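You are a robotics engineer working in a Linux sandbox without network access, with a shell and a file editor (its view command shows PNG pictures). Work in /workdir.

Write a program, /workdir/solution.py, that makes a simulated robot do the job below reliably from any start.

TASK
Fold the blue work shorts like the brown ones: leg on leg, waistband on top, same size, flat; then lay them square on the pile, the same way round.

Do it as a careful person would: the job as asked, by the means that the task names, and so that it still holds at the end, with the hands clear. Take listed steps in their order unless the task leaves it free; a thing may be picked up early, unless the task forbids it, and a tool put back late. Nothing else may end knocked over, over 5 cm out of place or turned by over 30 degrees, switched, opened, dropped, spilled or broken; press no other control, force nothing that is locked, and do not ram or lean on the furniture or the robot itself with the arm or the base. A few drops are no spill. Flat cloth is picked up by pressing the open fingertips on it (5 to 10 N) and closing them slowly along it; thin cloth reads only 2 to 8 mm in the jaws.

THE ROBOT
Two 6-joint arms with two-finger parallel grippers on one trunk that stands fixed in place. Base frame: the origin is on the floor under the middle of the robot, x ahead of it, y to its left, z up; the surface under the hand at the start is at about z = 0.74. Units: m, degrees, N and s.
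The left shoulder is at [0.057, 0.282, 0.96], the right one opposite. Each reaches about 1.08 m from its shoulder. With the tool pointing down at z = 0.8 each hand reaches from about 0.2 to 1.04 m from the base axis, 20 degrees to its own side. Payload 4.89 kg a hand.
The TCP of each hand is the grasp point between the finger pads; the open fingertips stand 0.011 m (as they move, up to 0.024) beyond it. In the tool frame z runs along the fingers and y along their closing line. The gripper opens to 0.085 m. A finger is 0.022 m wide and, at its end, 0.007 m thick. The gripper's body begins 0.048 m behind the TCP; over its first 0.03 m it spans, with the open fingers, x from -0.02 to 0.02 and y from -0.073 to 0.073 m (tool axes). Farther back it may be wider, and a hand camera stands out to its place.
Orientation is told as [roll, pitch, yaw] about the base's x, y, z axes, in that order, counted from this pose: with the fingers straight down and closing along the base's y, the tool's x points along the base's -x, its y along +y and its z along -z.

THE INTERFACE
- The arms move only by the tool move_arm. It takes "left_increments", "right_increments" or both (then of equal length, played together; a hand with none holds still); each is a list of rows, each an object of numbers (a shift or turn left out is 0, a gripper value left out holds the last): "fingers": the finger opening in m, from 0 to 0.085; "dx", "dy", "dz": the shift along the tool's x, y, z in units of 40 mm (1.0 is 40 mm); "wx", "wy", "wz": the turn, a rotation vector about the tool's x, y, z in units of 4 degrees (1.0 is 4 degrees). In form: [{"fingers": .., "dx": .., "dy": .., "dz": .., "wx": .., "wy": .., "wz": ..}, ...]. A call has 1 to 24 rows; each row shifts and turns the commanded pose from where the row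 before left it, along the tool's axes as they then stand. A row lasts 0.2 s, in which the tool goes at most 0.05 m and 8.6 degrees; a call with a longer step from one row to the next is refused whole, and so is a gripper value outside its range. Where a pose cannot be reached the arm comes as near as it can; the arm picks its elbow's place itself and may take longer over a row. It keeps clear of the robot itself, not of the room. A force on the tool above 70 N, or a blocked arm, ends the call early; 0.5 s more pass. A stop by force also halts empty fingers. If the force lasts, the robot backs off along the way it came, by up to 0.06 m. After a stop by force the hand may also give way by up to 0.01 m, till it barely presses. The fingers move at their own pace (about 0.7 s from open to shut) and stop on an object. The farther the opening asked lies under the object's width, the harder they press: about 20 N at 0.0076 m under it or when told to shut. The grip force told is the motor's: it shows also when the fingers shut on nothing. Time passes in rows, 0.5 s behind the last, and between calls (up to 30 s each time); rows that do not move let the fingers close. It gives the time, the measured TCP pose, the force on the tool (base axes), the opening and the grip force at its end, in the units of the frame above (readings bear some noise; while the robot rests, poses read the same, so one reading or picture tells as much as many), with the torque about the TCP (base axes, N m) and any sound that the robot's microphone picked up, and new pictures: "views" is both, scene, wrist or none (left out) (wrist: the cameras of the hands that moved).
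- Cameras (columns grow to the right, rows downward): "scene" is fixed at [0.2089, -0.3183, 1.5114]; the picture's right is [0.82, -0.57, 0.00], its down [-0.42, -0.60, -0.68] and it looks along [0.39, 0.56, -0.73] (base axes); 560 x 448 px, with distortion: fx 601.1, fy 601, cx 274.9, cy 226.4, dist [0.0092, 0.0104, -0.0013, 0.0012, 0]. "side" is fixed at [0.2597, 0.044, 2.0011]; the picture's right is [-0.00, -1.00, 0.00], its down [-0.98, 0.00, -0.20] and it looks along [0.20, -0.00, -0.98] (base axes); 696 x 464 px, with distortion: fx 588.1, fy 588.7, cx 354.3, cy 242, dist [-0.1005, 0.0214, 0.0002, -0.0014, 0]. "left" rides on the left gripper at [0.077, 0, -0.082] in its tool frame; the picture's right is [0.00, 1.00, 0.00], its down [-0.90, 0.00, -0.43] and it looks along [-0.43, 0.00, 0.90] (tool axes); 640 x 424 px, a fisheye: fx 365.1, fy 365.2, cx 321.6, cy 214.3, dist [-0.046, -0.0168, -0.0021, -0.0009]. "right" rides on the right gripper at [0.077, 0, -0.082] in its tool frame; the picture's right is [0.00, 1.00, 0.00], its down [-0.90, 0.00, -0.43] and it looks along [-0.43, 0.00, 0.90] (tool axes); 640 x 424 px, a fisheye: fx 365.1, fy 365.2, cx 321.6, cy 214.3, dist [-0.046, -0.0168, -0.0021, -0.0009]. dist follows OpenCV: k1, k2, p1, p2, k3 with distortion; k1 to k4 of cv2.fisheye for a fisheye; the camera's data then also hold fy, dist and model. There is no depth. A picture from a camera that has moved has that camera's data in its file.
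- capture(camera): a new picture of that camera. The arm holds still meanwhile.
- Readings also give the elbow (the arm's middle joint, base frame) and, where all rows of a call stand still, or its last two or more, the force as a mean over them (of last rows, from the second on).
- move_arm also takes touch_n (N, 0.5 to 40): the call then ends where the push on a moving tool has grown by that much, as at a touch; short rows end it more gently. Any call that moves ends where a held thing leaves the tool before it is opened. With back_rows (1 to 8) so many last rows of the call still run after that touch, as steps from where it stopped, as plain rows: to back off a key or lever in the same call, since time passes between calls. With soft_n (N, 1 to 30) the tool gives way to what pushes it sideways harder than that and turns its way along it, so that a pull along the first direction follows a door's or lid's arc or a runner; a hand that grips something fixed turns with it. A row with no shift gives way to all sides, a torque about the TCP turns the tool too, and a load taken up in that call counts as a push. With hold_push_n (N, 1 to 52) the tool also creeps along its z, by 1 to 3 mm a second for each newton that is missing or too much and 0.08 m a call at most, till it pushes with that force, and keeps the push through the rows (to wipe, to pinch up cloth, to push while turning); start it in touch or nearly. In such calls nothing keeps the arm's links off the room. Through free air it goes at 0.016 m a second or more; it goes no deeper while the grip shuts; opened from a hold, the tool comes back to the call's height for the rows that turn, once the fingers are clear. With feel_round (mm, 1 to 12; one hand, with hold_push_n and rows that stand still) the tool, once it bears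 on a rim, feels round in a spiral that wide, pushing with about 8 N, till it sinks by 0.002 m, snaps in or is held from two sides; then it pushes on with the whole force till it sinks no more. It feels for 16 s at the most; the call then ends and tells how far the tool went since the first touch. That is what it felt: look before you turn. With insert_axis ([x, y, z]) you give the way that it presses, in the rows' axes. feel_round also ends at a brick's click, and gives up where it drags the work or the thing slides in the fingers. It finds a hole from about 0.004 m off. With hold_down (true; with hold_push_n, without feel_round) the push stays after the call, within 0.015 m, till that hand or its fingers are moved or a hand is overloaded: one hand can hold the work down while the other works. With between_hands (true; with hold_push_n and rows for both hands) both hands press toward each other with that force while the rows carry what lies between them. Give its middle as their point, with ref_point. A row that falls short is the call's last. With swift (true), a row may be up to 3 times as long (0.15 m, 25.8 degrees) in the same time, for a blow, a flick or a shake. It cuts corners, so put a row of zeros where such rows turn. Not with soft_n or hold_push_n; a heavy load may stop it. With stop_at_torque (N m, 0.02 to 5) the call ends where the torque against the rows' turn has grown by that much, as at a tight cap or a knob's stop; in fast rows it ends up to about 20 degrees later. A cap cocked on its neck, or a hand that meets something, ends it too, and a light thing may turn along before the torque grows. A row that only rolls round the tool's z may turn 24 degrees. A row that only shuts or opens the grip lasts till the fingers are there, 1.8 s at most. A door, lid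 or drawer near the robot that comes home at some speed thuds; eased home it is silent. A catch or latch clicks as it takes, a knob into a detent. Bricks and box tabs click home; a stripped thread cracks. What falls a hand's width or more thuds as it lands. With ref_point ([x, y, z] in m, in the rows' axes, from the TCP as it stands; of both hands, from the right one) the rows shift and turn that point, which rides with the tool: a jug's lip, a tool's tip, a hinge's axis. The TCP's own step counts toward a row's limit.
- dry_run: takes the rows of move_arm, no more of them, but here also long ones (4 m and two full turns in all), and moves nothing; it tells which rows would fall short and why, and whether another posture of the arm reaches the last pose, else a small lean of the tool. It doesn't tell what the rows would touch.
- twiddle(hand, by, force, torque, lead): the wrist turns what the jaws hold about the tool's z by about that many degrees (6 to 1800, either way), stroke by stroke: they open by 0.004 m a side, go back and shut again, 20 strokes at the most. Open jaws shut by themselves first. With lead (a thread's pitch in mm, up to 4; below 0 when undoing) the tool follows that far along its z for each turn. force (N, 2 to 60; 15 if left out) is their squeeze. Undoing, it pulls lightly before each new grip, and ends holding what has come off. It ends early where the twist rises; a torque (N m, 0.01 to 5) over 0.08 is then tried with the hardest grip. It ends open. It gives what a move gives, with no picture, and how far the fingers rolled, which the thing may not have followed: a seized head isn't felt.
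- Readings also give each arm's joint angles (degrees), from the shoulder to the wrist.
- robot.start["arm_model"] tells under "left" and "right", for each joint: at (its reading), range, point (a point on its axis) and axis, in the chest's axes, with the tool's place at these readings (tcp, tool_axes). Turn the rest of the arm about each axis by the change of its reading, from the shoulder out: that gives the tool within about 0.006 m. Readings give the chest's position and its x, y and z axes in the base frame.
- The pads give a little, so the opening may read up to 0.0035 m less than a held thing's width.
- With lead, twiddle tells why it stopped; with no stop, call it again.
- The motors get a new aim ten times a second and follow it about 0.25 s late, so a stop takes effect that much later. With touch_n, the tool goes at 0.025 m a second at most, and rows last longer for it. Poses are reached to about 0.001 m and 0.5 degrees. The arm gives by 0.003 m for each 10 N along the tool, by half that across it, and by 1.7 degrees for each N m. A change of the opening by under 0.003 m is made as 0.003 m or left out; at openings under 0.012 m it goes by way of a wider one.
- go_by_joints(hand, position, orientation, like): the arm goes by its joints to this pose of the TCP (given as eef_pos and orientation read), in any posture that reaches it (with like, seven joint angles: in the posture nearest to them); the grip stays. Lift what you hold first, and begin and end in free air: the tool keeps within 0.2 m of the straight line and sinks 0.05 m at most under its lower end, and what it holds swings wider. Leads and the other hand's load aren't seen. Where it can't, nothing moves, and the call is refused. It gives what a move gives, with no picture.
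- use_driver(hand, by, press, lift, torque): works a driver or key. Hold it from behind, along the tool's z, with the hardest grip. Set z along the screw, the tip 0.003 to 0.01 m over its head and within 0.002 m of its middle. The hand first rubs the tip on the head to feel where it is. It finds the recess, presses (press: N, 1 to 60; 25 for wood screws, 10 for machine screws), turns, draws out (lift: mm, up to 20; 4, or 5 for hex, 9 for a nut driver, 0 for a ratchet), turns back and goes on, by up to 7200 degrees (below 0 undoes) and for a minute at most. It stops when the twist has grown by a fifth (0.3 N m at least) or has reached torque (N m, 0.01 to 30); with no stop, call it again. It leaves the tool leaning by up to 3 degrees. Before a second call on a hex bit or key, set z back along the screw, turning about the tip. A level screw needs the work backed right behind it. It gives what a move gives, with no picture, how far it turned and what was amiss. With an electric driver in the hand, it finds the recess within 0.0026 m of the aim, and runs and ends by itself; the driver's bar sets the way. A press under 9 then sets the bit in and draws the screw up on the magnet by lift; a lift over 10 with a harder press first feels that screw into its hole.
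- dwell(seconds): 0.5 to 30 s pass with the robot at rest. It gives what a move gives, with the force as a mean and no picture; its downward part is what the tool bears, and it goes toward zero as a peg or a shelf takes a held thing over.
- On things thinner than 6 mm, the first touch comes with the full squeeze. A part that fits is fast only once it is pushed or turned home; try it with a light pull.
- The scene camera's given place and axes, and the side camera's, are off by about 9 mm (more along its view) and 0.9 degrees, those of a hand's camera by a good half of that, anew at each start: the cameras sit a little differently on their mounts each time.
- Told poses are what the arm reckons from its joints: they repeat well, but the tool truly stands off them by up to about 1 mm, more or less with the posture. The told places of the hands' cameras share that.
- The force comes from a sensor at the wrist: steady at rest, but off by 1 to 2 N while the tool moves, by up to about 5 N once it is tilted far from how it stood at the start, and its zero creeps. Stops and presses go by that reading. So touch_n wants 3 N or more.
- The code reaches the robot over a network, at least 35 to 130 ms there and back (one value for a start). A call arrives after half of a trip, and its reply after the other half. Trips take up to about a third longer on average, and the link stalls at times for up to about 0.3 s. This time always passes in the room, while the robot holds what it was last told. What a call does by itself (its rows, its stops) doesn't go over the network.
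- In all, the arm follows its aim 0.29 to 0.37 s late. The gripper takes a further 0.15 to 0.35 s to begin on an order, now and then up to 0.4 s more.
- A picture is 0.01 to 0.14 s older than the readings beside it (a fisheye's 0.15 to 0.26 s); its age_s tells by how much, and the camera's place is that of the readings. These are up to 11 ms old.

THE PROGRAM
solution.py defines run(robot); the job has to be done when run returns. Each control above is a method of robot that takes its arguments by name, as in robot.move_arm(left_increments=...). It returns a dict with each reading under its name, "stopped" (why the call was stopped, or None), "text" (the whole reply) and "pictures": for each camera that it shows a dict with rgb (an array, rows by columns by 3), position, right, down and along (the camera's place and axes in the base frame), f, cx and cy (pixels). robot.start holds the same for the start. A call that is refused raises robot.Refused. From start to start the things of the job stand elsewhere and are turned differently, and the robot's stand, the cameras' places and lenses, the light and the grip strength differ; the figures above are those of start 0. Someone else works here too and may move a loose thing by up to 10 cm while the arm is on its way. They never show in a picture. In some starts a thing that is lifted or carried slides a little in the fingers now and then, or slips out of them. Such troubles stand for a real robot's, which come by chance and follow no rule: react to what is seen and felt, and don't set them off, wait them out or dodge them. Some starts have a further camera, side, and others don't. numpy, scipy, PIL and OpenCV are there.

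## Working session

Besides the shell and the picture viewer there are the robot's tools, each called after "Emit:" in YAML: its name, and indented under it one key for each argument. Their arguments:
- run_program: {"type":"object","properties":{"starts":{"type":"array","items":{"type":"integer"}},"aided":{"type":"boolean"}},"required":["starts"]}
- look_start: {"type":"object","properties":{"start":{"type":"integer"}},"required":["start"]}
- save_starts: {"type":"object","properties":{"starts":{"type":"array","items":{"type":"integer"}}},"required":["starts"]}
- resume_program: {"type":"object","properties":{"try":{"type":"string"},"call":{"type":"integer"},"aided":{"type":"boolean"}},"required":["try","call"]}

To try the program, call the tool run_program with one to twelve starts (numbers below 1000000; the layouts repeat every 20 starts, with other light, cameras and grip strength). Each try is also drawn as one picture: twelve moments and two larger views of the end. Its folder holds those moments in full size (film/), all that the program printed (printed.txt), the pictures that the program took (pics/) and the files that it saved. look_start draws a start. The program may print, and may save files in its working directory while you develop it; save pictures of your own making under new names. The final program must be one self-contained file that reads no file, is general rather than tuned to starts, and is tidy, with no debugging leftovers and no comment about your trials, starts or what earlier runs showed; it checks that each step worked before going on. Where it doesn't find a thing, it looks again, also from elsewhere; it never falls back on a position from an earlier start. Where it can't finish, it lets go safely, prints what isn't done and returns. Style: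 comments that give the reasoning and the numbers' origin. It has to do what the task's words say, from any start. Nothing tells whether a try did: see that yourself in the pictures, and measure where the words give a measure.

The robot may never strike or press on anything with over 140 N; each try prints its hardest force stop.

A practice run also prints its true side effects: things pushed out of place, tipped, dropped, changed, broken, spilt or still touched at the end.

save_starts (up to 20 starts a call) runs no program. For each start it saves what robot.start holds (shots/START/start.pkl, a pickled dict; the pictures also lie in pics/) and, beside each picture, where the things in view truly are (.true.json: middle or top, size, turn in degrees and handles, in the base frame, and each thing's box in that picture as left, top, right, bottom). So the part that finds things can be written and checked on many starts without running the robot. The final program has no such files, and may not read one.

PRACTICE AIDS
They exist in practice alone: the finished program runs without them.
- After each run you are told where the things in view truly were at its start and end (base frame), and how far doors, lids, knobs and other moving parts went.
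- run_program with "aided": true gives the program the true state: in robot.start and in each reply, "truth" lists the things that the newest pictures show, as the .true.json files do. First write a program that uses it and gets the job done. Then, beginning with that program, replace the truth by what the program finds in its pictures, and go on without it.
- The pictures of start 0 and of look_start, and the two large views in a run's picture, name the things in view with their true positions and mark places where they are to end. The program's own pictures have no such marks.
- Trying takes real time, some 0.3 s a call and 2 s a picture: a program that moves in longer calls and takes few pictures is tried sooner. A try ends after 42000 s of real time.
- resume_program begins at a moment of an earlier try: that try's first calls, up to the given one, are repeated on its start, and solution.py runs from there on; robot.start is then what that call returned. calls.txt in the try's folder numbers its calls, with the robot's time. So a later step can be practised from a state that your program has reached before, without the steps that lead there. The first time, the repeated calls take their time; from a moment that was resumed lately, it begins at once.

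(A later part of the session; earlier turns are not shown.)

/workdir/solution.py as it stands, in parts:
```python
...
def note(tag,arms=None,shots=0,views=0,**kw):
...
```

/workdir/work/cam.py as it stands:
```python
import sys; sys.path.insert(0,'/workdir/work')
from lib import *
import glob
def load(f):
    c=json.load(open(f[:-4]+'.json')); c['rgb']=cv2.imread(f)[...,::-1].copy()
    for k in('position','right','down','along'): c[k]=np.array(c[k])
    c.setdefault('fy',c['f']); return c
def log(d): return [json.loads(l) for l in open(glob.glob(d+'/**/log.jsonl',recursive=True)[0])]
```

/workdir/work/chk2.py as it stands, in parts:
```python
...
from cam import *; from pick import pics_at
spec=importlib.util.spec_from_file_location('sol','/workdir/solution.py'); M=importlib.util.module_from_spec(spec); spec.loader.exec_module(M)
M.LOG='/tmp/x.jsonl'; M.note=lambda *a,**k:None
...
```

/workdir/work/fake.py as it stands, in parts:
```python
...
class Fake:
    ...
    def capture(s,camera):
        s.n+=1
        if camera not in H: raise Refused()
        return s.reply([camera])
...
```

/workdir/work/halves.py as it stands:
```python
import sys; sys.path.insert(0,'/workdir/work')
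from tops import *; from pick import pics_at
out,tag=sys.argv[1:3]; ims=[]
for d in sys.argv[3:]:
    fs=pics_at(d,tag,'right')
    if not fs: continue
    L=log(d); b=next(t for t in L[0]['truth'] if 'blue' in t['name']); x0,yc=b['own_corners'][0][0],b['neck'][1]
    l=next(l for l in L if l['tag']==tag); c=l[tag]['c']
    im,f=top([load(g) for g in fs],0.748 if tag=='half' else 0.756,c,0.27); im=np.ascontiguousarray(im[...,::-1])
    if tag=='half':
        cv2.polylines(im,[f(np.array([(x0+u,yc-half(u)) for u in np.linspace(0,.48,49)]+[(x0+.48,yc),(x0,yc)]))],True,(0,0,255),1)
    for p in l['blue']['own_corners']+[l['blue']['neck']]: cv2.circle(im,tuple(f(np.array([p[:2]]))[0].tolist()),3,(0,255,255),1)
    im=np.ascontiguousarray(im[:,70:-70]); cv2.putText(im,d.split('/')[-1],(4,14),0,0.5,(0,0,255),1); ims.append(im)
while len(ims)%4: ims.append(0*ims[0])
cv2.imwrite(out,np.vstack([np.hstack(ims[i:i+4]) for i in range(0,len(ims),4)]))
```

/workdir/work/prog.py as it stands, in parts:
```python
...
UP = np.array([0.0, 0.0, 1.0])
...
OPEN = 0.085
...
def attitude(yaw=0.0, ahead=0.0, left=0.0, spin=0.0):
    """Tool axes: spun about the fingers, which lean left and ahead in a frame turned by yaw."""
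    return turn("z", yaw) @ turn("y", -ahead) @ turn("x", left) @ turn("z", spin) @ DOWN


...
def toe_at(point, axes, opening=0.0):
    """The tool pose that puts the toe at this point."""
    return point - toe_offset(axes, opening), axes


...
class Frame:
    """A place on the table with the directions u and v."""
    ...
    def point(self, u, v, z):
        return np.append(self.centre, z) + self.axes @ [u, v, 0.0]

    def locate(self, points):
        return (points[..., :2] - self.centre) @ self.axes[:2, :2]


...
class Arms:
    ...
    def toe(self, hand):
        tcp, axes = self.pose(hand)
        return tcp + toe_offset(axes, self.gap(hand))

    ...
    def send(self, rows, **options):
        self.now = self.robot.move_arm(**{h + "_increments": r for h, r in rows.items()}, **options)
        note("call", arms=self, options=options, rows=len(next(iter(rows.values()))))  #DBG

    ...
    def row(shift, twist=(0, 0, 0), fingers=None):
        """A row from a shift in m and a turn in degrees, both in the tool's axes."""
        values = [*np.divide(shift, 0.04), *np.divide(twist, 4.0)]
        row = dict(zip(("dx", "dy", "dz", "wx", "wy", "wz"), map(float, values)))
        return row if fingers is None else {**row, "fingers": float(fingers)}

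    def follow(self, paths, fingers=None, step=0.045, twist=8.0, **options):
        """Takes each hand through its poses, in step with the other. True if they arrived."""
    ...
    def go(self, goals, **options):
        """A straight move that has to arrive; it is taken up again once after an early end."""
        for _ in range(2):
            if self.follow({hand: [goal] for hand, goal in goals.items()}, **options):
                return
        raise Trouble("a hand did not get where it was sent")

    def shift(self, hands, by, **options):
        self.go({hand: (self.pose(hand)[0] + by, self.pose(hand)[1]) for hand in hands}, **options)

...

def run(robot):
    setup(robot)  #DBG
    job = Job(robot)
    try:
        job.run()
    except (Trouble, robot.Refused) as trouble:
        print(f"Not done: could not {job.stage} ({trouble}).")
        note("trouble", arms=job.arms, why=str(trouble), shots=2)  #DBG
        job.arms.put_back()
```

```bash
cd /workdir; R=$(for k in 100 109 112 117 114 110 118 101 102 103 111 113; do echo runs/010_start$k; done); python3 work/tops.py /tmp/end.png end $R; python3 work/halves.py /tmp/half.png half $R; cat > work/s10.py <<'E'
import sys,json,glob,numpy as np
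np.set_printoptions(precision=3,suppress=True,linewidth=250)
for d in sys.argv[1:]:
    L=[json.loads(l) for l in open(glob.glob(d+'/**/log.jsonl',recursive=True)[0])]
    s=d[5:]+' '; g=lambda l:f"{l['left']['gap']*1000:.1f}/{l['right']['gap']*1000:.1f}"
    def cs(l):
        if not l.get('blue'): return ''
        oc=np.array(l['blue']['own_corners']); return f"h{np.round((oc[1]-oc[0])*1000).astype(int)} w{np.round((oc[2]-oc[3])*1000).astype(int)}".replace('  ',' ')
    for l in L:
        t=l['tag']
        if t in('pinched','lifted'): s+=f" {t[:3]} {g(l)}"
        if t=='arc': s+=f" arc {g(l)} "
        if t=='swept': s+=' sw '+cs(l)
        if t=='skew': s+=f" sk {l['why']:.3f}"
        if t in('mishap','trouble'): s+=f" !!{t} {l['why']}"
        if l['stop']: s+=' STOP '+l['stop'][:60]
        for k in('half','packet'):
            if k in l: o=l[k]; s+=f" [{t} {o['L']:.3f}x{o['W']:.3f} {o['yaw']-(l['pile']['yaw'] if t=='done' else 0):.1f} {cs(l)} top {(l['blue'] or {}).get('top_z')}]"+('\n     ' if t!='done' else '')
        if t=='done':
            p=l['pile']; a=np.radians(p['yaw']); R=np.array([[np.cos(a),-np.sin(a)],[np.sin(a),np.cos(a)]]); s+=f" off {np.round((np.array(l['packet']['c'])-p['c'])@R*1000)}"
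            b=[t for m in L for t in m.get('brown',[]) if t['centre'][2]>.76]
            if b: s+=f" pile err {np.round((np.array(p['c'])-b[-1]['centre'][:2])@R*1000)} {p['yaw']-b[-1]['yaw']-90:.1f} true off {np.round((np.array(l['blue']['centre'][:2])-b[-1]['centre'][:2])@R*1000)}"
    print(s)
E
python3 work/s10.py $R
```

```text
010_start100  pin 3.9/5.1 arc 3.9/4.3  sw h[11 16 26] w[-3 12 17] [half 0.487x0.314 -0.2 h[11 6 17] w[-3 10 16] top 0.766]
      sk 0.018 pin 7.4/8.2 lif 7.0/7.4 [packet 0.279x0.312 3.0 h[-37  2 -1] w[ 2 16 22] top 0.778]
      pin 9.0/9.7 lif 7.4/9.0 [done 0.278x0.308 4.5 h[-28 -4  8] w[-1 14 19] top 0.811] off [-1.  0.] pile err [-0. 11.] 0.0 true off [-14.  23.]
010_start109  pin 4.3/6.5 arc 3.6/5.0  sw h[13 19 29] w[-3 14 16] [half 0.476x0.308 2.8 h[15 3 15] w[-3 14 16] top 0.766]
      sk 0.030 pin 8.3/10.8 lif 7.6/10.1 [packet 0.269x0.304 2.8 h[-32 -2 -1] w[ 5 16 17] top 0.777]
      pin 8.3/8.3 lif 7.6/7.6 [done 0.266x0.300 2.2 h[-18  0  6] w[ 3 15 15] top 0.81] off [ 3. -3.] pile err [-1.  5.] -0.2 true off [-10.  20.]
010_start112  pin 4.8/5.6 arc 4.8/4.4  sw h[ 5 38 30] w[-6 16 19] [half 0.483x0.318 -1.2 h[ 5 17 17] w[-5 15 18] top 0.767]
      sk 0.010 pin 10.8/7.2 lif 10.4/7.2 [packet 0.279x0.312 1.0 h[-38 12 -1] w[ 0 20 22] top 0.778]
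      pin 10.4/8.0 lif 9.6/7.6 [done 0.277x0.307 1.8 h[-29 -2 14] w[-6 20 20] top 0.812] off [ 2. -2.] pile err [-5. -3.] -0.5 true off [-12.  21.]
010_start117  pin 5.9/7.9 arc 4.0/7.6  sw h[ 5 2 26] w[ -7 -11 20] [half 0.485x0.321 -1.2 h[ 6 -10 13] w[ -6 -12 18] top 0.765]
      sk 0.000 pin 8.8/7.6 lif 8.5/7.2 [packet 0.282x0.307 3.0 h[-29 -14 -2] w[ 3 -10 26] top 0.779]
      pin 8.8/8.5 lif 7.9/7.9 [done 0.286x0.300 1.2 h[-31  4 -2] w[-15 -19 23] top 0.816] off [-5.  2.] pile err [-2. 14.] 0.0 true off [-21.  22.]
010_start114  pin 4.4/7.7 arc 4.4/7.7  sw h[ 6 -3 16] w[-16  4 28] [half 0.487x0.315 -1.5 h[ 6 -4 15] w[-14 -3 25] top 0.772]
      sk 0.017 pin 10.0/9.5 lif 9.5/8.0 [packet 0.284x0.307 3.8 h[-22 15 -7] w[-3 2 30] top 0.784]
      pin 11.6/10.9 lif 11.2/10.0 [done 0.280x0.309 2.0 h[-18  0 -18] w[ -2 -10 31] top 0.809] off [1. 1.] pile err [-0. 15.] -1.0 true off [-17.  21.]
010_start110  pin 5.6/3.2 arc 5.6/3.2  sw h[ 3 24 29] w[-12 17 26] [half 0.481x0.314 -0.8 h[ 3 15 19] w[-9 10 20] top 0.769]
      sk 0.016 pin 9.5/10.4 lif 7.1/8.8 [packet 0.266x0.318 3.0 h[-33 20 -1] w[ 6 11 22] top 0.774]
      pin 12.1/10.4 lif 10.4/9.2 [done 0.268x0.315 2.8 h[-2 16 5] w[-6 7 31] top 0.809] off [13.  0.] pile err [2. 0.] -0.5 true off [ 5. 25.]
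010_start118  pin 4.4/5.3 arc 4.8/4.8  sw h[ 6 57 17] w[-10 44 32] [half 0.491x0.316 -1.5 h[12 0 14] w[-5 13 25] top 0.774]
      sk 0.019 pin 9.9/12.1 lif 9.7/9.2 [packet 0.286x0.325 3.8 h[-27  5 -6] w[ 3 16 27] top 0.776]
      pin 10.8/9.9 lif 10.3/8.8 [done 0.283x0.325 1.8 h[-21  8  2] w[ 0 10 27] top 0.807] off [-1. -4.] pile err [-2.  2.] -0.2 true off [-16.  22.]
010_start101  pin 3.6/9.2 arc 3.6/9.2  sw h[ 6 15 31] w[-12 12 25] [half 0.480x0.315 -1.8 h[ 8 -10  0] w[-8 -3 15] top 0.767]
      sk 0.018 pin 8.4/9.6 lif 6.8/8.8 [packet 0.279x0.321 6.2 h[-33 -19  5] w[ 1 3 25] top 0.777]
      pin 8.4/7.6 lif 8.0/7.6 [done 0.273x0.317 4.0 h[-14 -15  3] w[ 0 2 25] top 0.81] off [-1. -1.] pile err [3. 1.] -1.0 true off [-15.  27.]
010_start102  pin 4.9/7.9 arc 4.9/7.9  sw h[10 16 30] w[-10 35 27] [half 0.487x0.315 -1.0 h[ 9 -6 0] w[-6 1 10] top 0.766]
      sk 0.012 pin 10.8/8.5 lif 10.1/7.2 [packet 0.284x0.311 4.8 h[-58 13 -3] w[ 2 2 19] top 0.776]
      pin 8.8/7.9 lif 8.5/7.6 [done 0.281x0.310 1.8 h[-20 18  0] w[ 2 4 21] top 0.809] off [ 1. -4.] pile err [-1.  5.] -0.8 true off [-11.  22.]
010_start103  pin 4.4/8.3 arc 4.4/8.0  sw h[ 2 14 30] w[-10 -8 15] [half 0.472x0.310 -0.2 h[ 4 0 17] w[-10 -9 15] top 0.765]
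      sk 0.028 pin 7.1/8.8 lif 6.8/8.3 [packet 0.268x0.314 5.8 h[-24 -5 -2] w[ 4 -7 20] top 0.782]
      pin 8.3/7.7 lif 7.7/7.7 [done 0.269x0.317 3.8 h[-17 -2 -2] w[ 2 -8 18] top 0.809] off [ 2. -3.] pile err [-3.  4.] -0.2 true off [-8. 23.]
010_start111  pin 4.1/5.9 arc 4.1/4.8  sw h[ 7 6 29] w[-11 15 24] [half 0.472x0.312 -1.8 h[ 7 -8 14] w[-9 9 23] top 0.771]
      sk 0.024 pin 9.2/8.1 lif 8.9/7.8 [packet 0.265x0.317 5.2 h[-19 -12 -6] w[-4 5 24] top 0.784]
      pin 9.2/7.8 lif 9.2/7.8 [done 0.267x0.317 3.0 h[-22 -9 -4] w[-2 6 23] top 0.813] off [ 3. -1.] pile err [-1.  1.] -0.2 true off [-9. 26.]
010_start113  pin 3.6/6.0 arc 3.6/4.3  sw h[17 14 29] w[-9 -4 22] [half 0.486x0.320 -1.0 h[15 -7 18] w[-8 -7 21] top 0.768]
      sk 0.005 pin 8.0/8.4 lif 8.0/8.0 [packet 0.288x0.312 2.0 h[-50 29 -1] w[ 4 -4 28] top 0.782]
      pin 8.0/7.6 lif 8.0/7.1 [done 0.284x0.312 2.8 h[-43 29  2] w[ -2 -13 25] top 0.81] off [-1. -5.] pile err [-4.  3.] 0.0 true off [-17.  15.]
```

View /tmp/end.png

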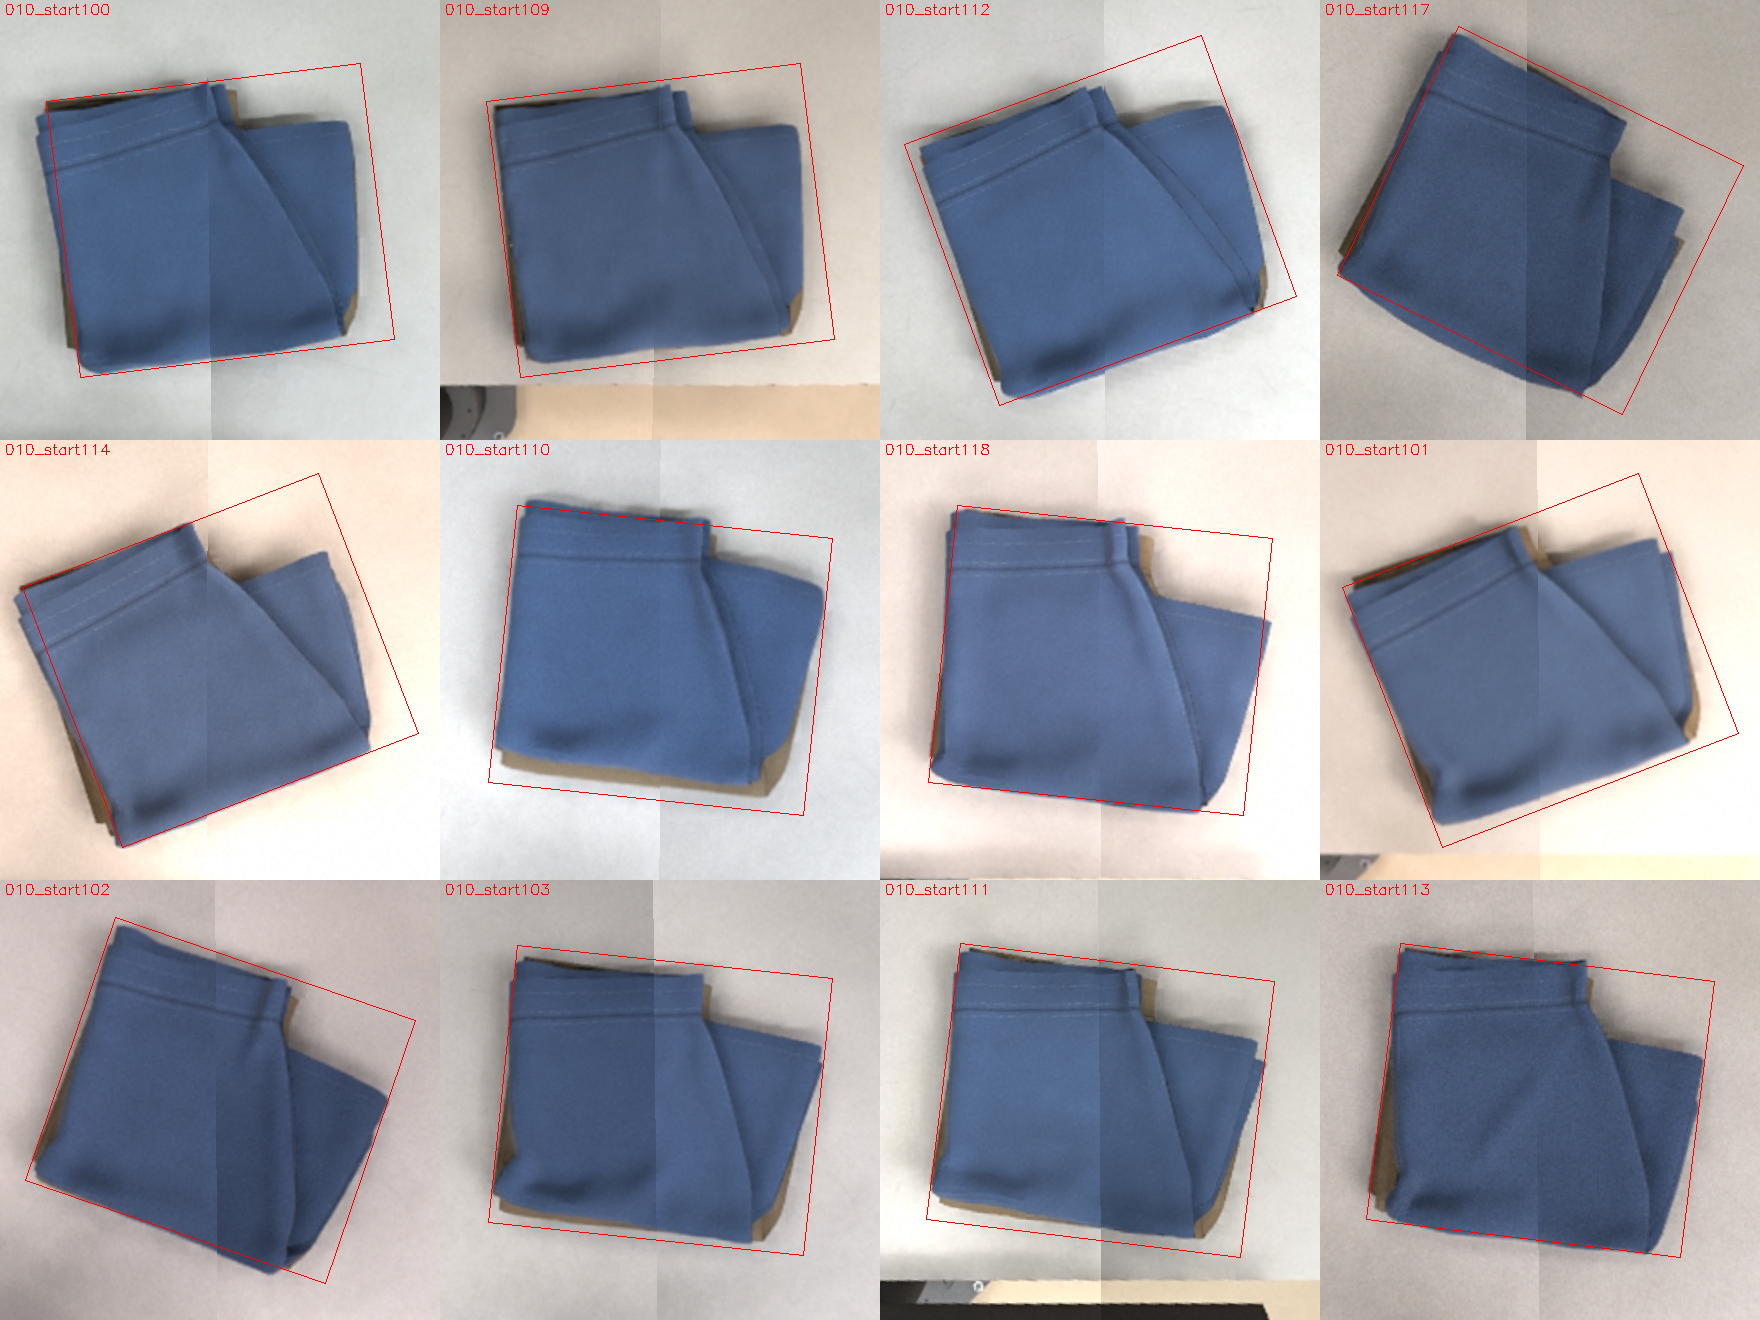

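View /tmp/half.png

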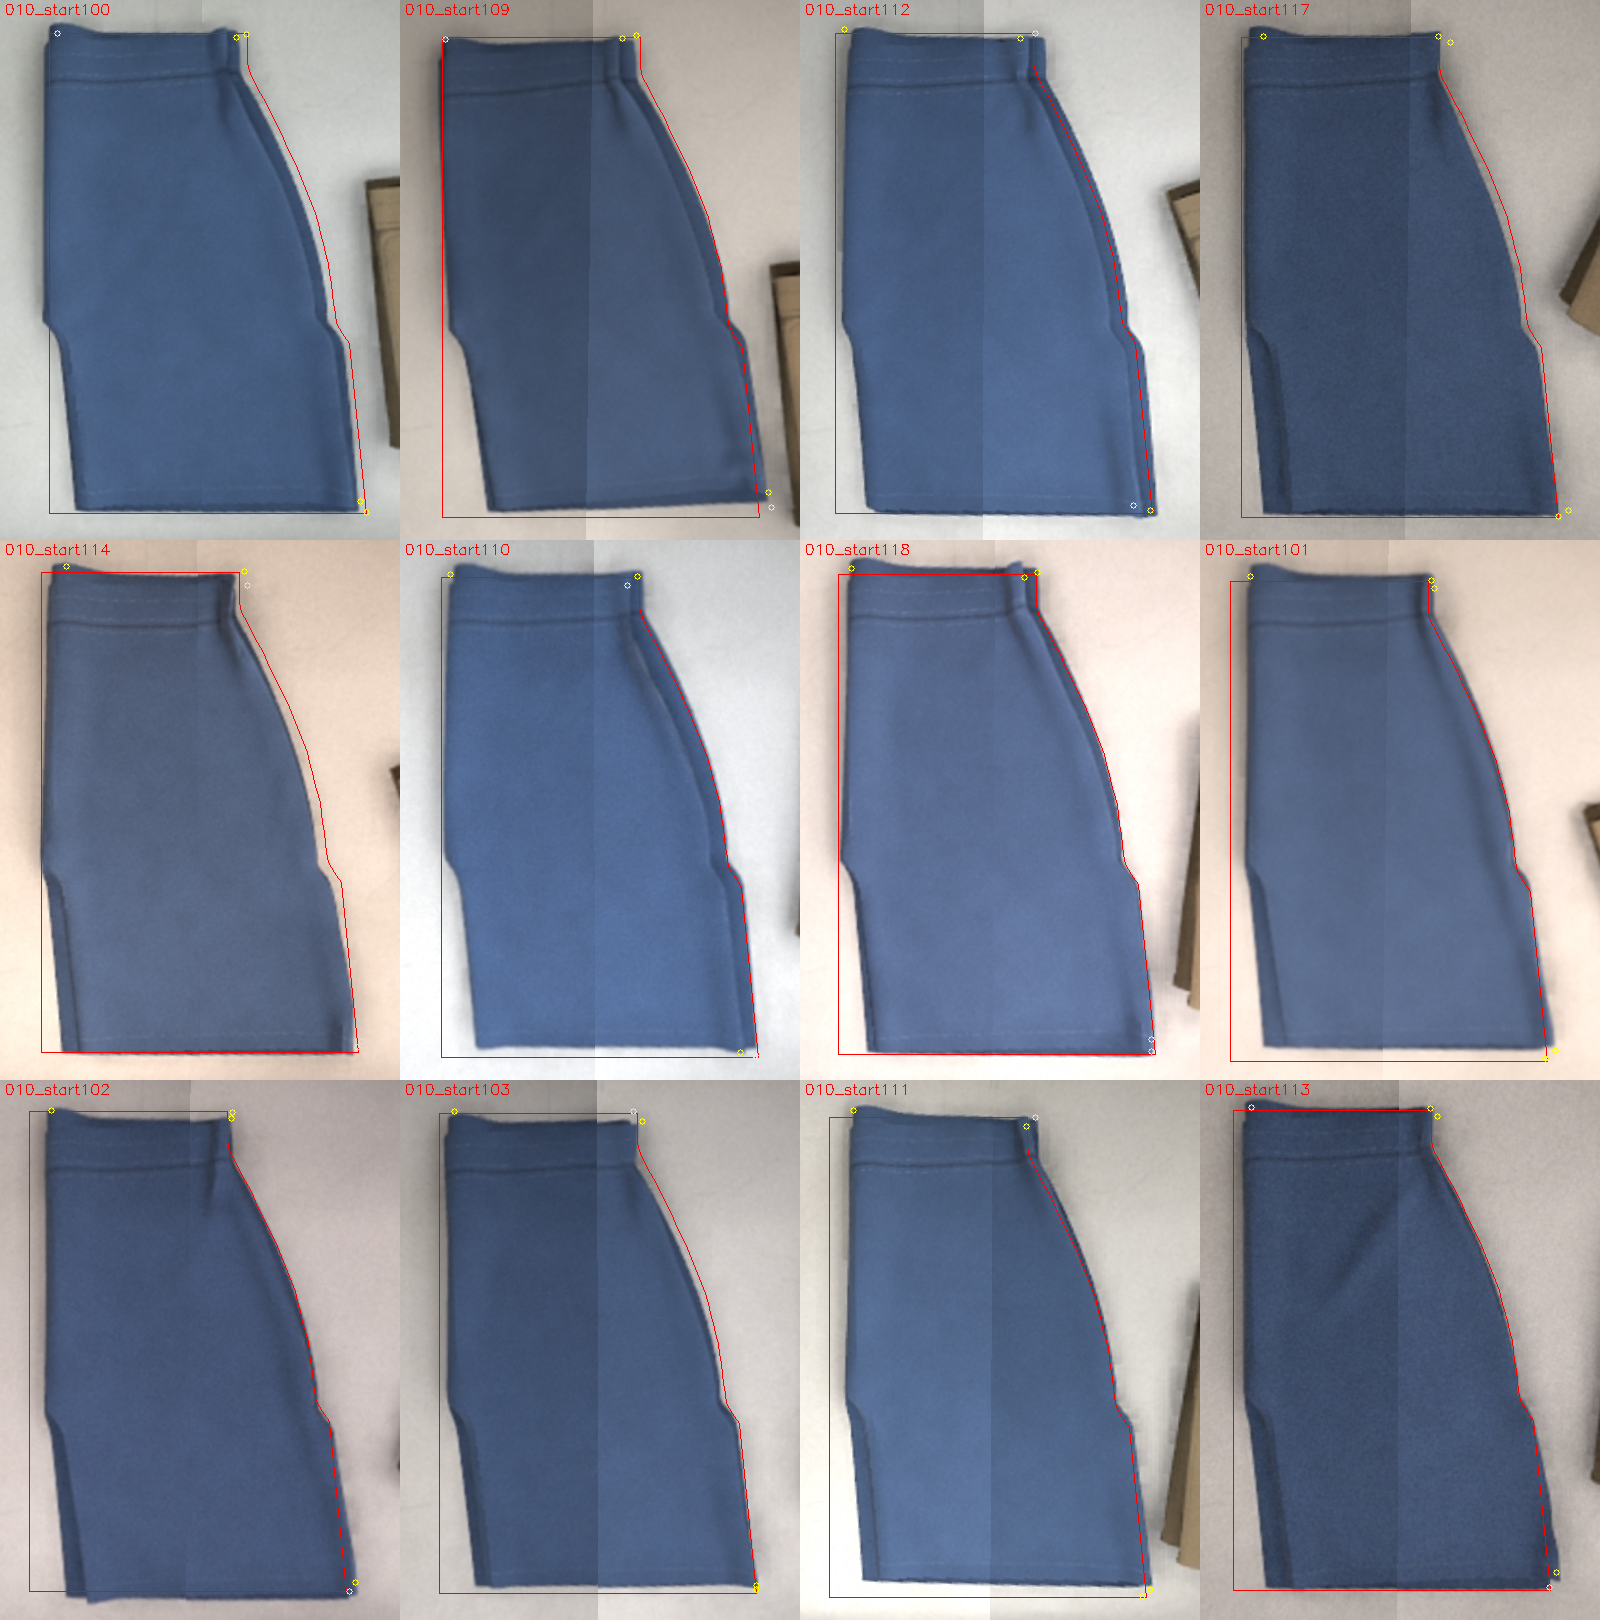

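```bash
cd /workdir; python3 -c "
import cv2
im=cv2.imread('runs/010_start103/film.png'); print(im.shape)"; ls runs/010_start103/film
```

```text
(1000, 1280, 3)
00_0s.png
01_21s.png
02_39s.png
03_48s.png
04_64s.png
05_72s.png
06_85s.png
07_94s.png
08_106s.png
09_125s.png
10_137s.png
11_149s.png
```

View /workdir/runs/010_start103/film.png

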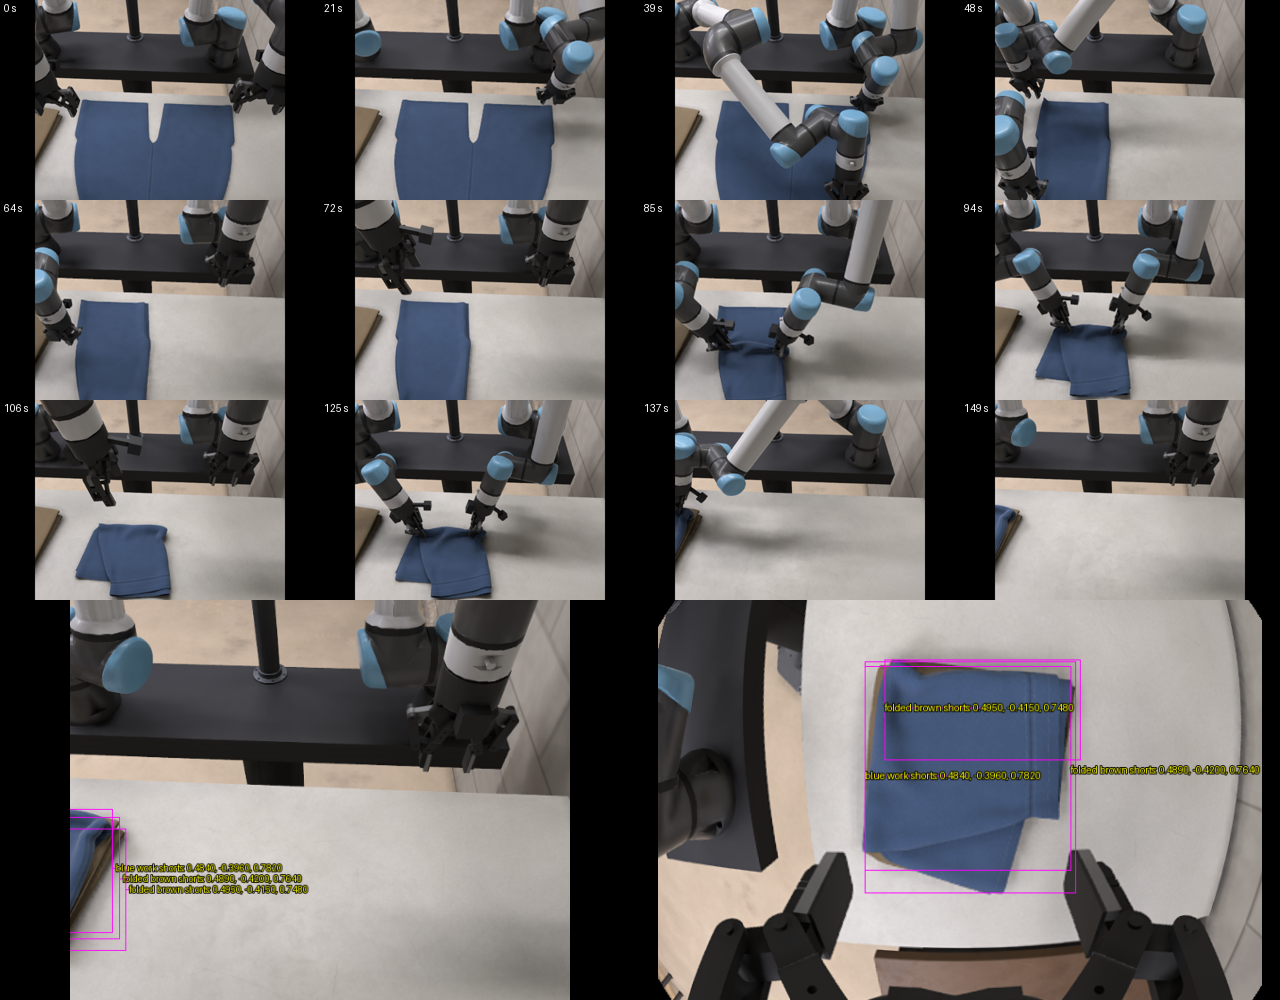

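```bash
cd /workdir; cp work/prog.py work/prog_010.py; cat > work/press.py <<'E'
def run(robot):
    arms=Arms(robot); pile=Frame((0.489,-0.42),-6); L=0.27; c=Frame(pile.point(0.002,0,0)[:2],-6)
    def state(tag):
        r=robot.capture(camera='right'); r2=robot.capture(camera='left')
        for t in (r.get('truth') or [])+(r2.get('truth') or []):
            if 'blue' in t['name']: print(tag,t['centre'],t['top_z'],t['corners'],t['own_corners'][2]); break
    def side():
        arms.go({'right':(np.array([0.55,-0.56,1.1]),attitude(left=12,spin=-90))},fingers=OPEN)
        arms.follow({'left':[(np.array([0.43,0.0,0.95]),attitude(left=-45,spin=-90)),(np.array([0.43,-0.17,0.83]),attitude(left=-45,spin=-90))]+[(np.array([0.43,-0.17,0.83]),attitude(left=-45,spin=-90))]*2},fingers=OPEN)
    def away(): arms.follow({'left':[(np.array([0.45,0.1,0.95]),attitude(left=-45,spin=-90))]})
    side(); state('before'); away()
    axes=attitude(-6,-10)
    for F in (8,30):
        for v in (0.105,0.02,-0.065):
            arms.follow({'right':[toe_at(c.point(-L/2+0.022,v,z),axes,0.04) for z in (0.86,0.79)]},fingers=0.04)
            arms.send({'right':[{}]*10},hold_push_n=F); print(F,v,arms.toe('right'),arms.now['right_contact_force'])
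            arms.shift(['right'],0.07*UP)
        side(); state(F); away()
E
python3 - <<'E'
s=open('/workdir/work/prog.py').read(); s=s[:s.index('def run(robot)')]
open('/workdir/solution.py','w').write(s+'def note(*a,**k): pass\n'+open('/workdir/work/press.py').read())
E
tail -3 runs/010_start103/calls.txt
```

```text
66 148.2 s move_arm
67 148.8 s capture
68 148.9 s capture
```

Emit:
resume_program:
  try: "010_start103"
  call: 68
  aided: true

```text
start 103: the program ran to its end; ended at 213 s after 36 calls; force stops 0; side effects: none; picture: runs/011_start103/film.png
truly, at the start (base frame, m): blue work shorts middle [0.538, 0.13, 0.743], its own corners (two of the hem, then the upper outer ends) [[0.3, -0.187, 0.746], [0.3, 0.447, 0.746], [0.78, 0.329, 0.746], [0.779, -0.065, 0.75]], the middle of its top edge [0.78, 0.13, 0.743], 100% lying open; folded brown shorts middle [0.489, -0.42, 0.764], turned -96.0 degrees; folded brown shorts middle [0.495, -0.415, 0.748], turned -99.0 degrees
truly, at the end (base frame, m): blue work shorts middle [0.483, -0.396, 0.781], its own corners (two of the hem, then the upper outer ends) [[0.546, -0.589, 0.773], [0.529, -0.59, 0.771], [0.616, -0.467, 0.797], [0.616, -0.458, 0.778]], the middle of its top edge [0.634, -0.278, 0.788], 30% lying open; folded brown shorts middle [0.489, -0.421, 0.764], turned -96.0 degrees; folded brown shorts middle [0.495, -0.415, 0.748], turned -99.0 degrees
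before [0.484, -0.396, 0.782] 0.809 [[0.348, -0.511, 0.795], [0.546, -0.588, 0.773], [0.634, -0.277, 0.788], [0.396, -0.261, 0.796]] [0.619, -0.466, 0.796]
8 0.105 [ 0.38859471 -0.30390348  0.78264949] [0.9, -0.2, 8.2]
8 0.02 [ 0.38024944 -0.3883478   0.78076161] [1.9, -0.5, 6.9]
8 -0.065 [ 0.37097532 -0.47376672  0.78057398] [1.2, 0.3, 6.7]
8 [0.484, -0.396, 0.781] 0.806 [[0.346, -0.51, 0.789], [0.546, -0.588, 0.773], [0.634, -0.277, 0.788], [0.391, -0.26, 0.791]] [0.618, -0.466, 0.796]
30 0.105 [ 0.38755321 -0.30364583  0.7789426 ] [-0.7, -0.1, 29.6]
30 0.02 [ 0.38028087 -0.38888478  0.77869364] [1.4, -0.5, 29.2]
30 -0.065 [ 0.37048768 -0.47338167  0.77835506] [-2.3, 1.2, 33.4]
30 [0.483, -0.396, 0.781] 0.805 [[0.344, -0.51, 0.787], [0.546, -0.589, 0.773], [0.634, -0.278, 0.788], [0.4, -0.251, 0.787]] [0.616, -0.467, 0.797]
```

```bash
cd /workdir; ls runs/011_start103/pics/*left.png; python3 - <<'E'
import cv2,glob,numpy as np
fs=sorted(glob.glob('/workdir/runs/011_start103/pics/*_left.png'))[-3:]
cv2.imwrite('/tmp/t.png',np.vstack([cv2.resize(cv2.imread(f)[::-1,::-1][150:330,130:530],None,fx=2.5,fy=2.5,interpolation=cv2.INTER_CUBIC) for f in fs]))
E
```

```text
runs/011_start103/pics/094_left.png
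runs/011_start103/pics/111_left.png
runs/011_start103/pics/131_left.png
```

View /tmp/t.png

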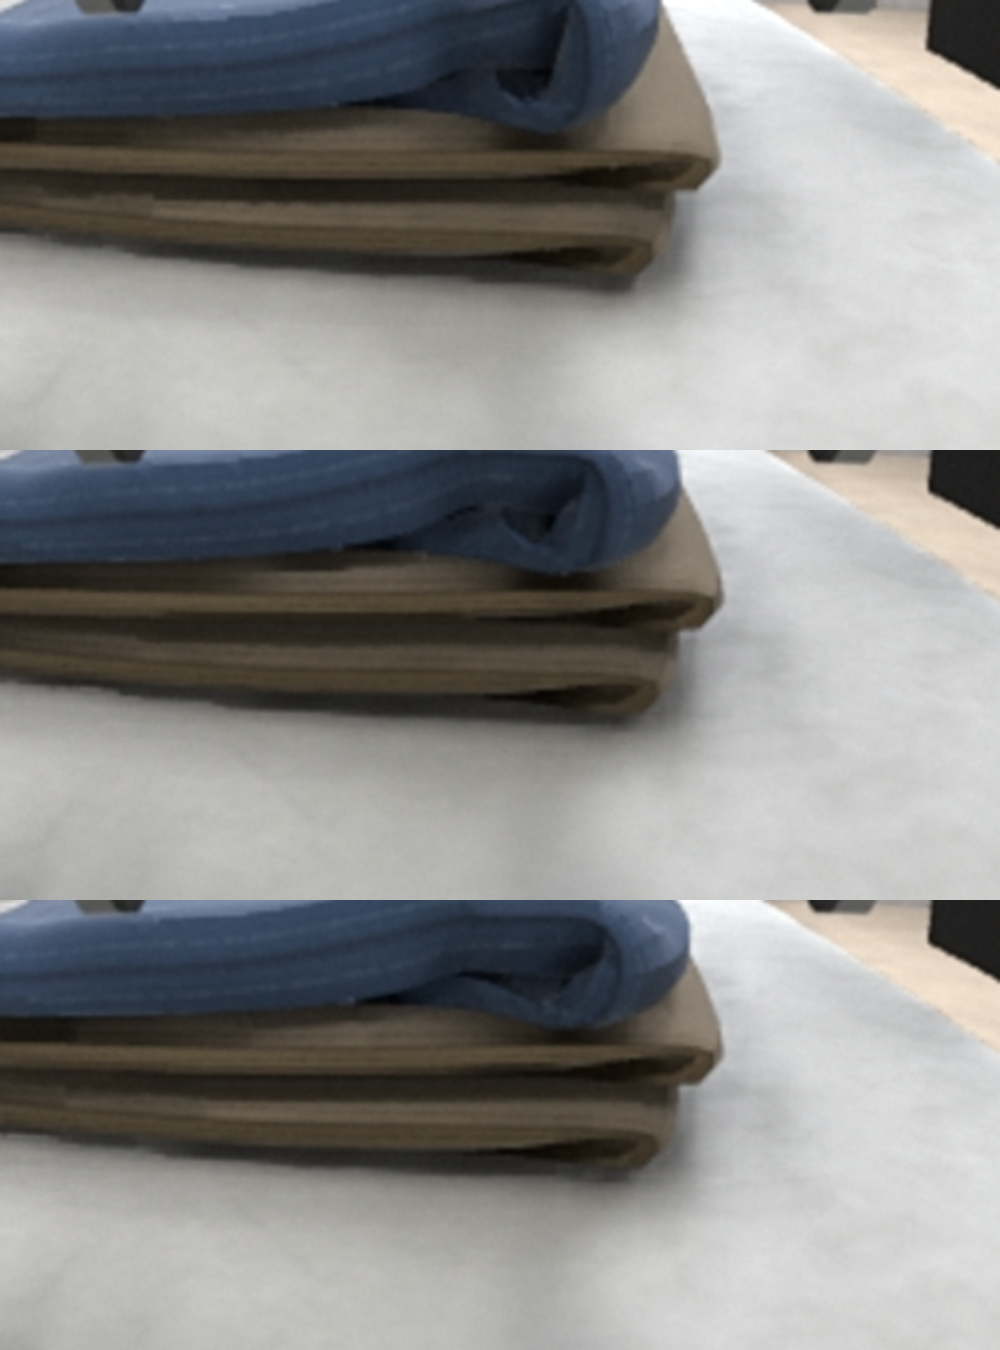

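```bash
cd /workdir; cat > work/press.py <<'E'
def run(robot):
    arms=Arms(robot); L=0.27; c=Frame(Frame((0.489,-0.42),-6).point(0.002,0,0)[:2],-6)
    def state(tag):
        ax=attitude(-6,-25)
        arms.follow({'right':[(np.array([0.70,-0.475,0.88]),ax),(np.array([0.665,-0.47,0.83]),ax)]+[(np.array([0.665,-0.47,0.83]),ax)]*2},fingers=OPEN)
        r=robot.capture(camera='right'); 
        for t in (r.get('truth') or []):
            if 'blue' in t['name']: print(tag,t['centre'],t['top_z'],t['corners'],t['own_corners'][2:]); return t
    axes=attitude(-6,-10)
    for v in (0.115,0.045,-0.025,-0.095):
        arms.follow({'right':[toe_at(c.point(-L/2+0.022,v,z),axes,0.03) for z in (0.85,0.785)]},fingers=0.03)
        arms.send({'right':[{}]*6},hold_push_n=25); print(v,arms.toe('right'),arms.now['right_contact_force'])
        arms.shift(['right'],0.06*UP)
    t=state('roll'); u,v=c.locate(np.array(t['own_corners'][2])); axes=attitude(-6)
    # slanted press: down and outward
    for du in (-0.012,-0.05):
        arms.follow({'right':[toe_at(c.point(u+du,v+w,z),axes) for w,z in ((0.03,0.84),(0.03,0.84),(0.03,0.84),(0.03,0.79),(0.008,0.785))]},fingers=0.0,step=0.02)
        arms.send({'right':[{}]*8},hold_push_n=25); print(arms.toe('right'),arms.now['right_contact_force'])
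        arms.shift(['right'],0.06*UP)
    t=state('slant')
    arms.follow({'right':[toe_at(c.point(u-0.015,v+w,z),axes) for w,z in ((0.02,0.84),(0.02,0.84),(0.02,0.84),(0.02,0.785))]},fingers=0.0,step=0.02)
    arms.send({'right':[{}]*8},hold_push_n=45); print(arms.toe('right'),arms.now['right_contact_force'])
    arms.shift(['right'],0.06*UP)
    t=state('hard')
    # spread: shut fingers press, then open along the cloth
    arms.follow({'right':[toe_at(c.point(u-0.02,v+w,z),axes) for w,z in ((0.025,0.84),(0.025,0.84),(0.025,0.84),(0.025,0.785))]},fingers=0.0,step=0.02)
    arms.send({'right':[{}]*5+[arms.row([0,-0.004,0],fingers=0.008*i) for i in range(1,6)]+[{}]*3},hold_push_n=4); print(arms.toe('right'),arms.now['right_contact_force'])
    arms.shift(['right'],0.06*UP)
    t=state('spread')
E
python3 - <<'E'
s=open('/workdir/work/prog.py').read(); s=s[:s.index('def run(robot)')]
open('/workdir/solution.py','w').write(s+'def note(*a,**k): pass\n'+open('/workdir/work/press.py').read())
E
```

```text
(no output)
```

Emit:
resume_program:
  try: "010_start103"
  call: 68
  aided: true

```text
start 103: the program ran to its end; ended at 210 s after 36 calls; force stops 0; side effects: none; picture: runs/012_start103/film.png
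truly, at the start (base frame, m): blue work shorts middle [0.538, 0.13, 0.743], its own corners (two of the hem, then the upper outer ends) [[0.3, -0.187, 0.746], [0.3, 0.447, 0.746], [0.78, 0.329, 0.746], [0.779, -0.065, 0.75]], the middle of its top edge [0.78, 0.13, 0.743], 100% lying open; folded brown shorts middle [0.489, -0.42, 0.764], turned -96.0 degrees; folded brown shorts middle [0.495, -0.415, 0.748], turned -99.0 degrees
truly, at the end (base frame, m): blue work shorts middle [0.486, -0.396, 0.781], its own corners (two of the hem, then the upper outer ends) [[0.549, -0.589, 0.772], [0.532, -0.59, 0.77], [0.62, -0.469, 0.789], [0.619, -0.46, 0.776]], the middle of its top edge [0.637, -0.278, 0.787], 30% lying open; folded brown shorts middle [0.489, -0.421, 0.764], turned -96.0 degrees; folded brown shorts middle [0.495, -0.415, 0.748], turned -99.0 degrees
0.115 [ 0.39006126 -0.29534386  0.77917334] [-0.3, -1.3, 21.7]
0.045 [ 0.38397319 -0.36386096  0.77980803] [2.6, -0.3, 22.8]
-0.025 [ 0.37540315 -0.4335193   0.77920109] [-0.7, 0.1, 26.4]
-0.095 [ 0.36708657 -0.50133512  0.77724023] [1.4, 4.3, 23.5]
roll [0.484, -0.396, 0.781] 0.807 [[0.345, -0.51, 0.787], [0.546, -0.589, 0.773], [0.634, -0.278, 0.787], [0.399, -0.251, 0.786]] [[0.617, -0.466, 0.796], [0.617, -0.458, 0.778]]
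[ 0.60599562 -0.45624166  0.77600004] [-4.4, 1.2, 24.6]
[ 0.56864958 -0.45207894  0.77828098] [-4.3, 1.4, 24.6]
slant [0.484, -0.396, 0.781] 0.807 [[0.345, -0.51, 0.787], [0.546, -0.589, 0.773], [0.634, -0.278, 0.787], [0.399, -0.251, 0.786]] [[0.618, -0.468, 0.79], [0.616, -0.459, 0.776]]
[ 0.60549124 -0.44498332  0.77620015] [-15.8, 5.0, 69.6]
hard [0.486, -0.396, 0.781] 0.807 [[0.348, -0.51, 0.788], [0.549, -0.589, 0.772], [0.637, -0.278, 0.787], [0.402, -0.251, 0.786]] [[0.62, -0.469, 0.789], [0.619, -0.46, 0.776]]
[ 0.59753068 -0.4590147   0.78359527] [0.0, 0.1, 0.4]
spread [0.486, -0.396, 0.781] 0.807 [[0.348, -0.51, 0.788], [0.549, -0.589, 0.772], [0.637, -0.278, 0.787], [0.402, -0.251, 0.786]] [[0.62, -0.469, 0.789], [0.619, -0.46, 0.776]]
```

```bash
cd /workdir; python3 - <<'E'
import cv2,glob,numpy as np
fs=sorted(glob.glob('/workdir/runs/012_start103/pics/*_right.png'))[-4:]
ims=[cv2.imread(f)[::-1,::-1] for f in fs]
cv2.imwrite('/tmp/t.png',np.vstack([np.hstack(ims[:2]),np.hstack(ims[2:])]))
E
```

```text
(no output)
```

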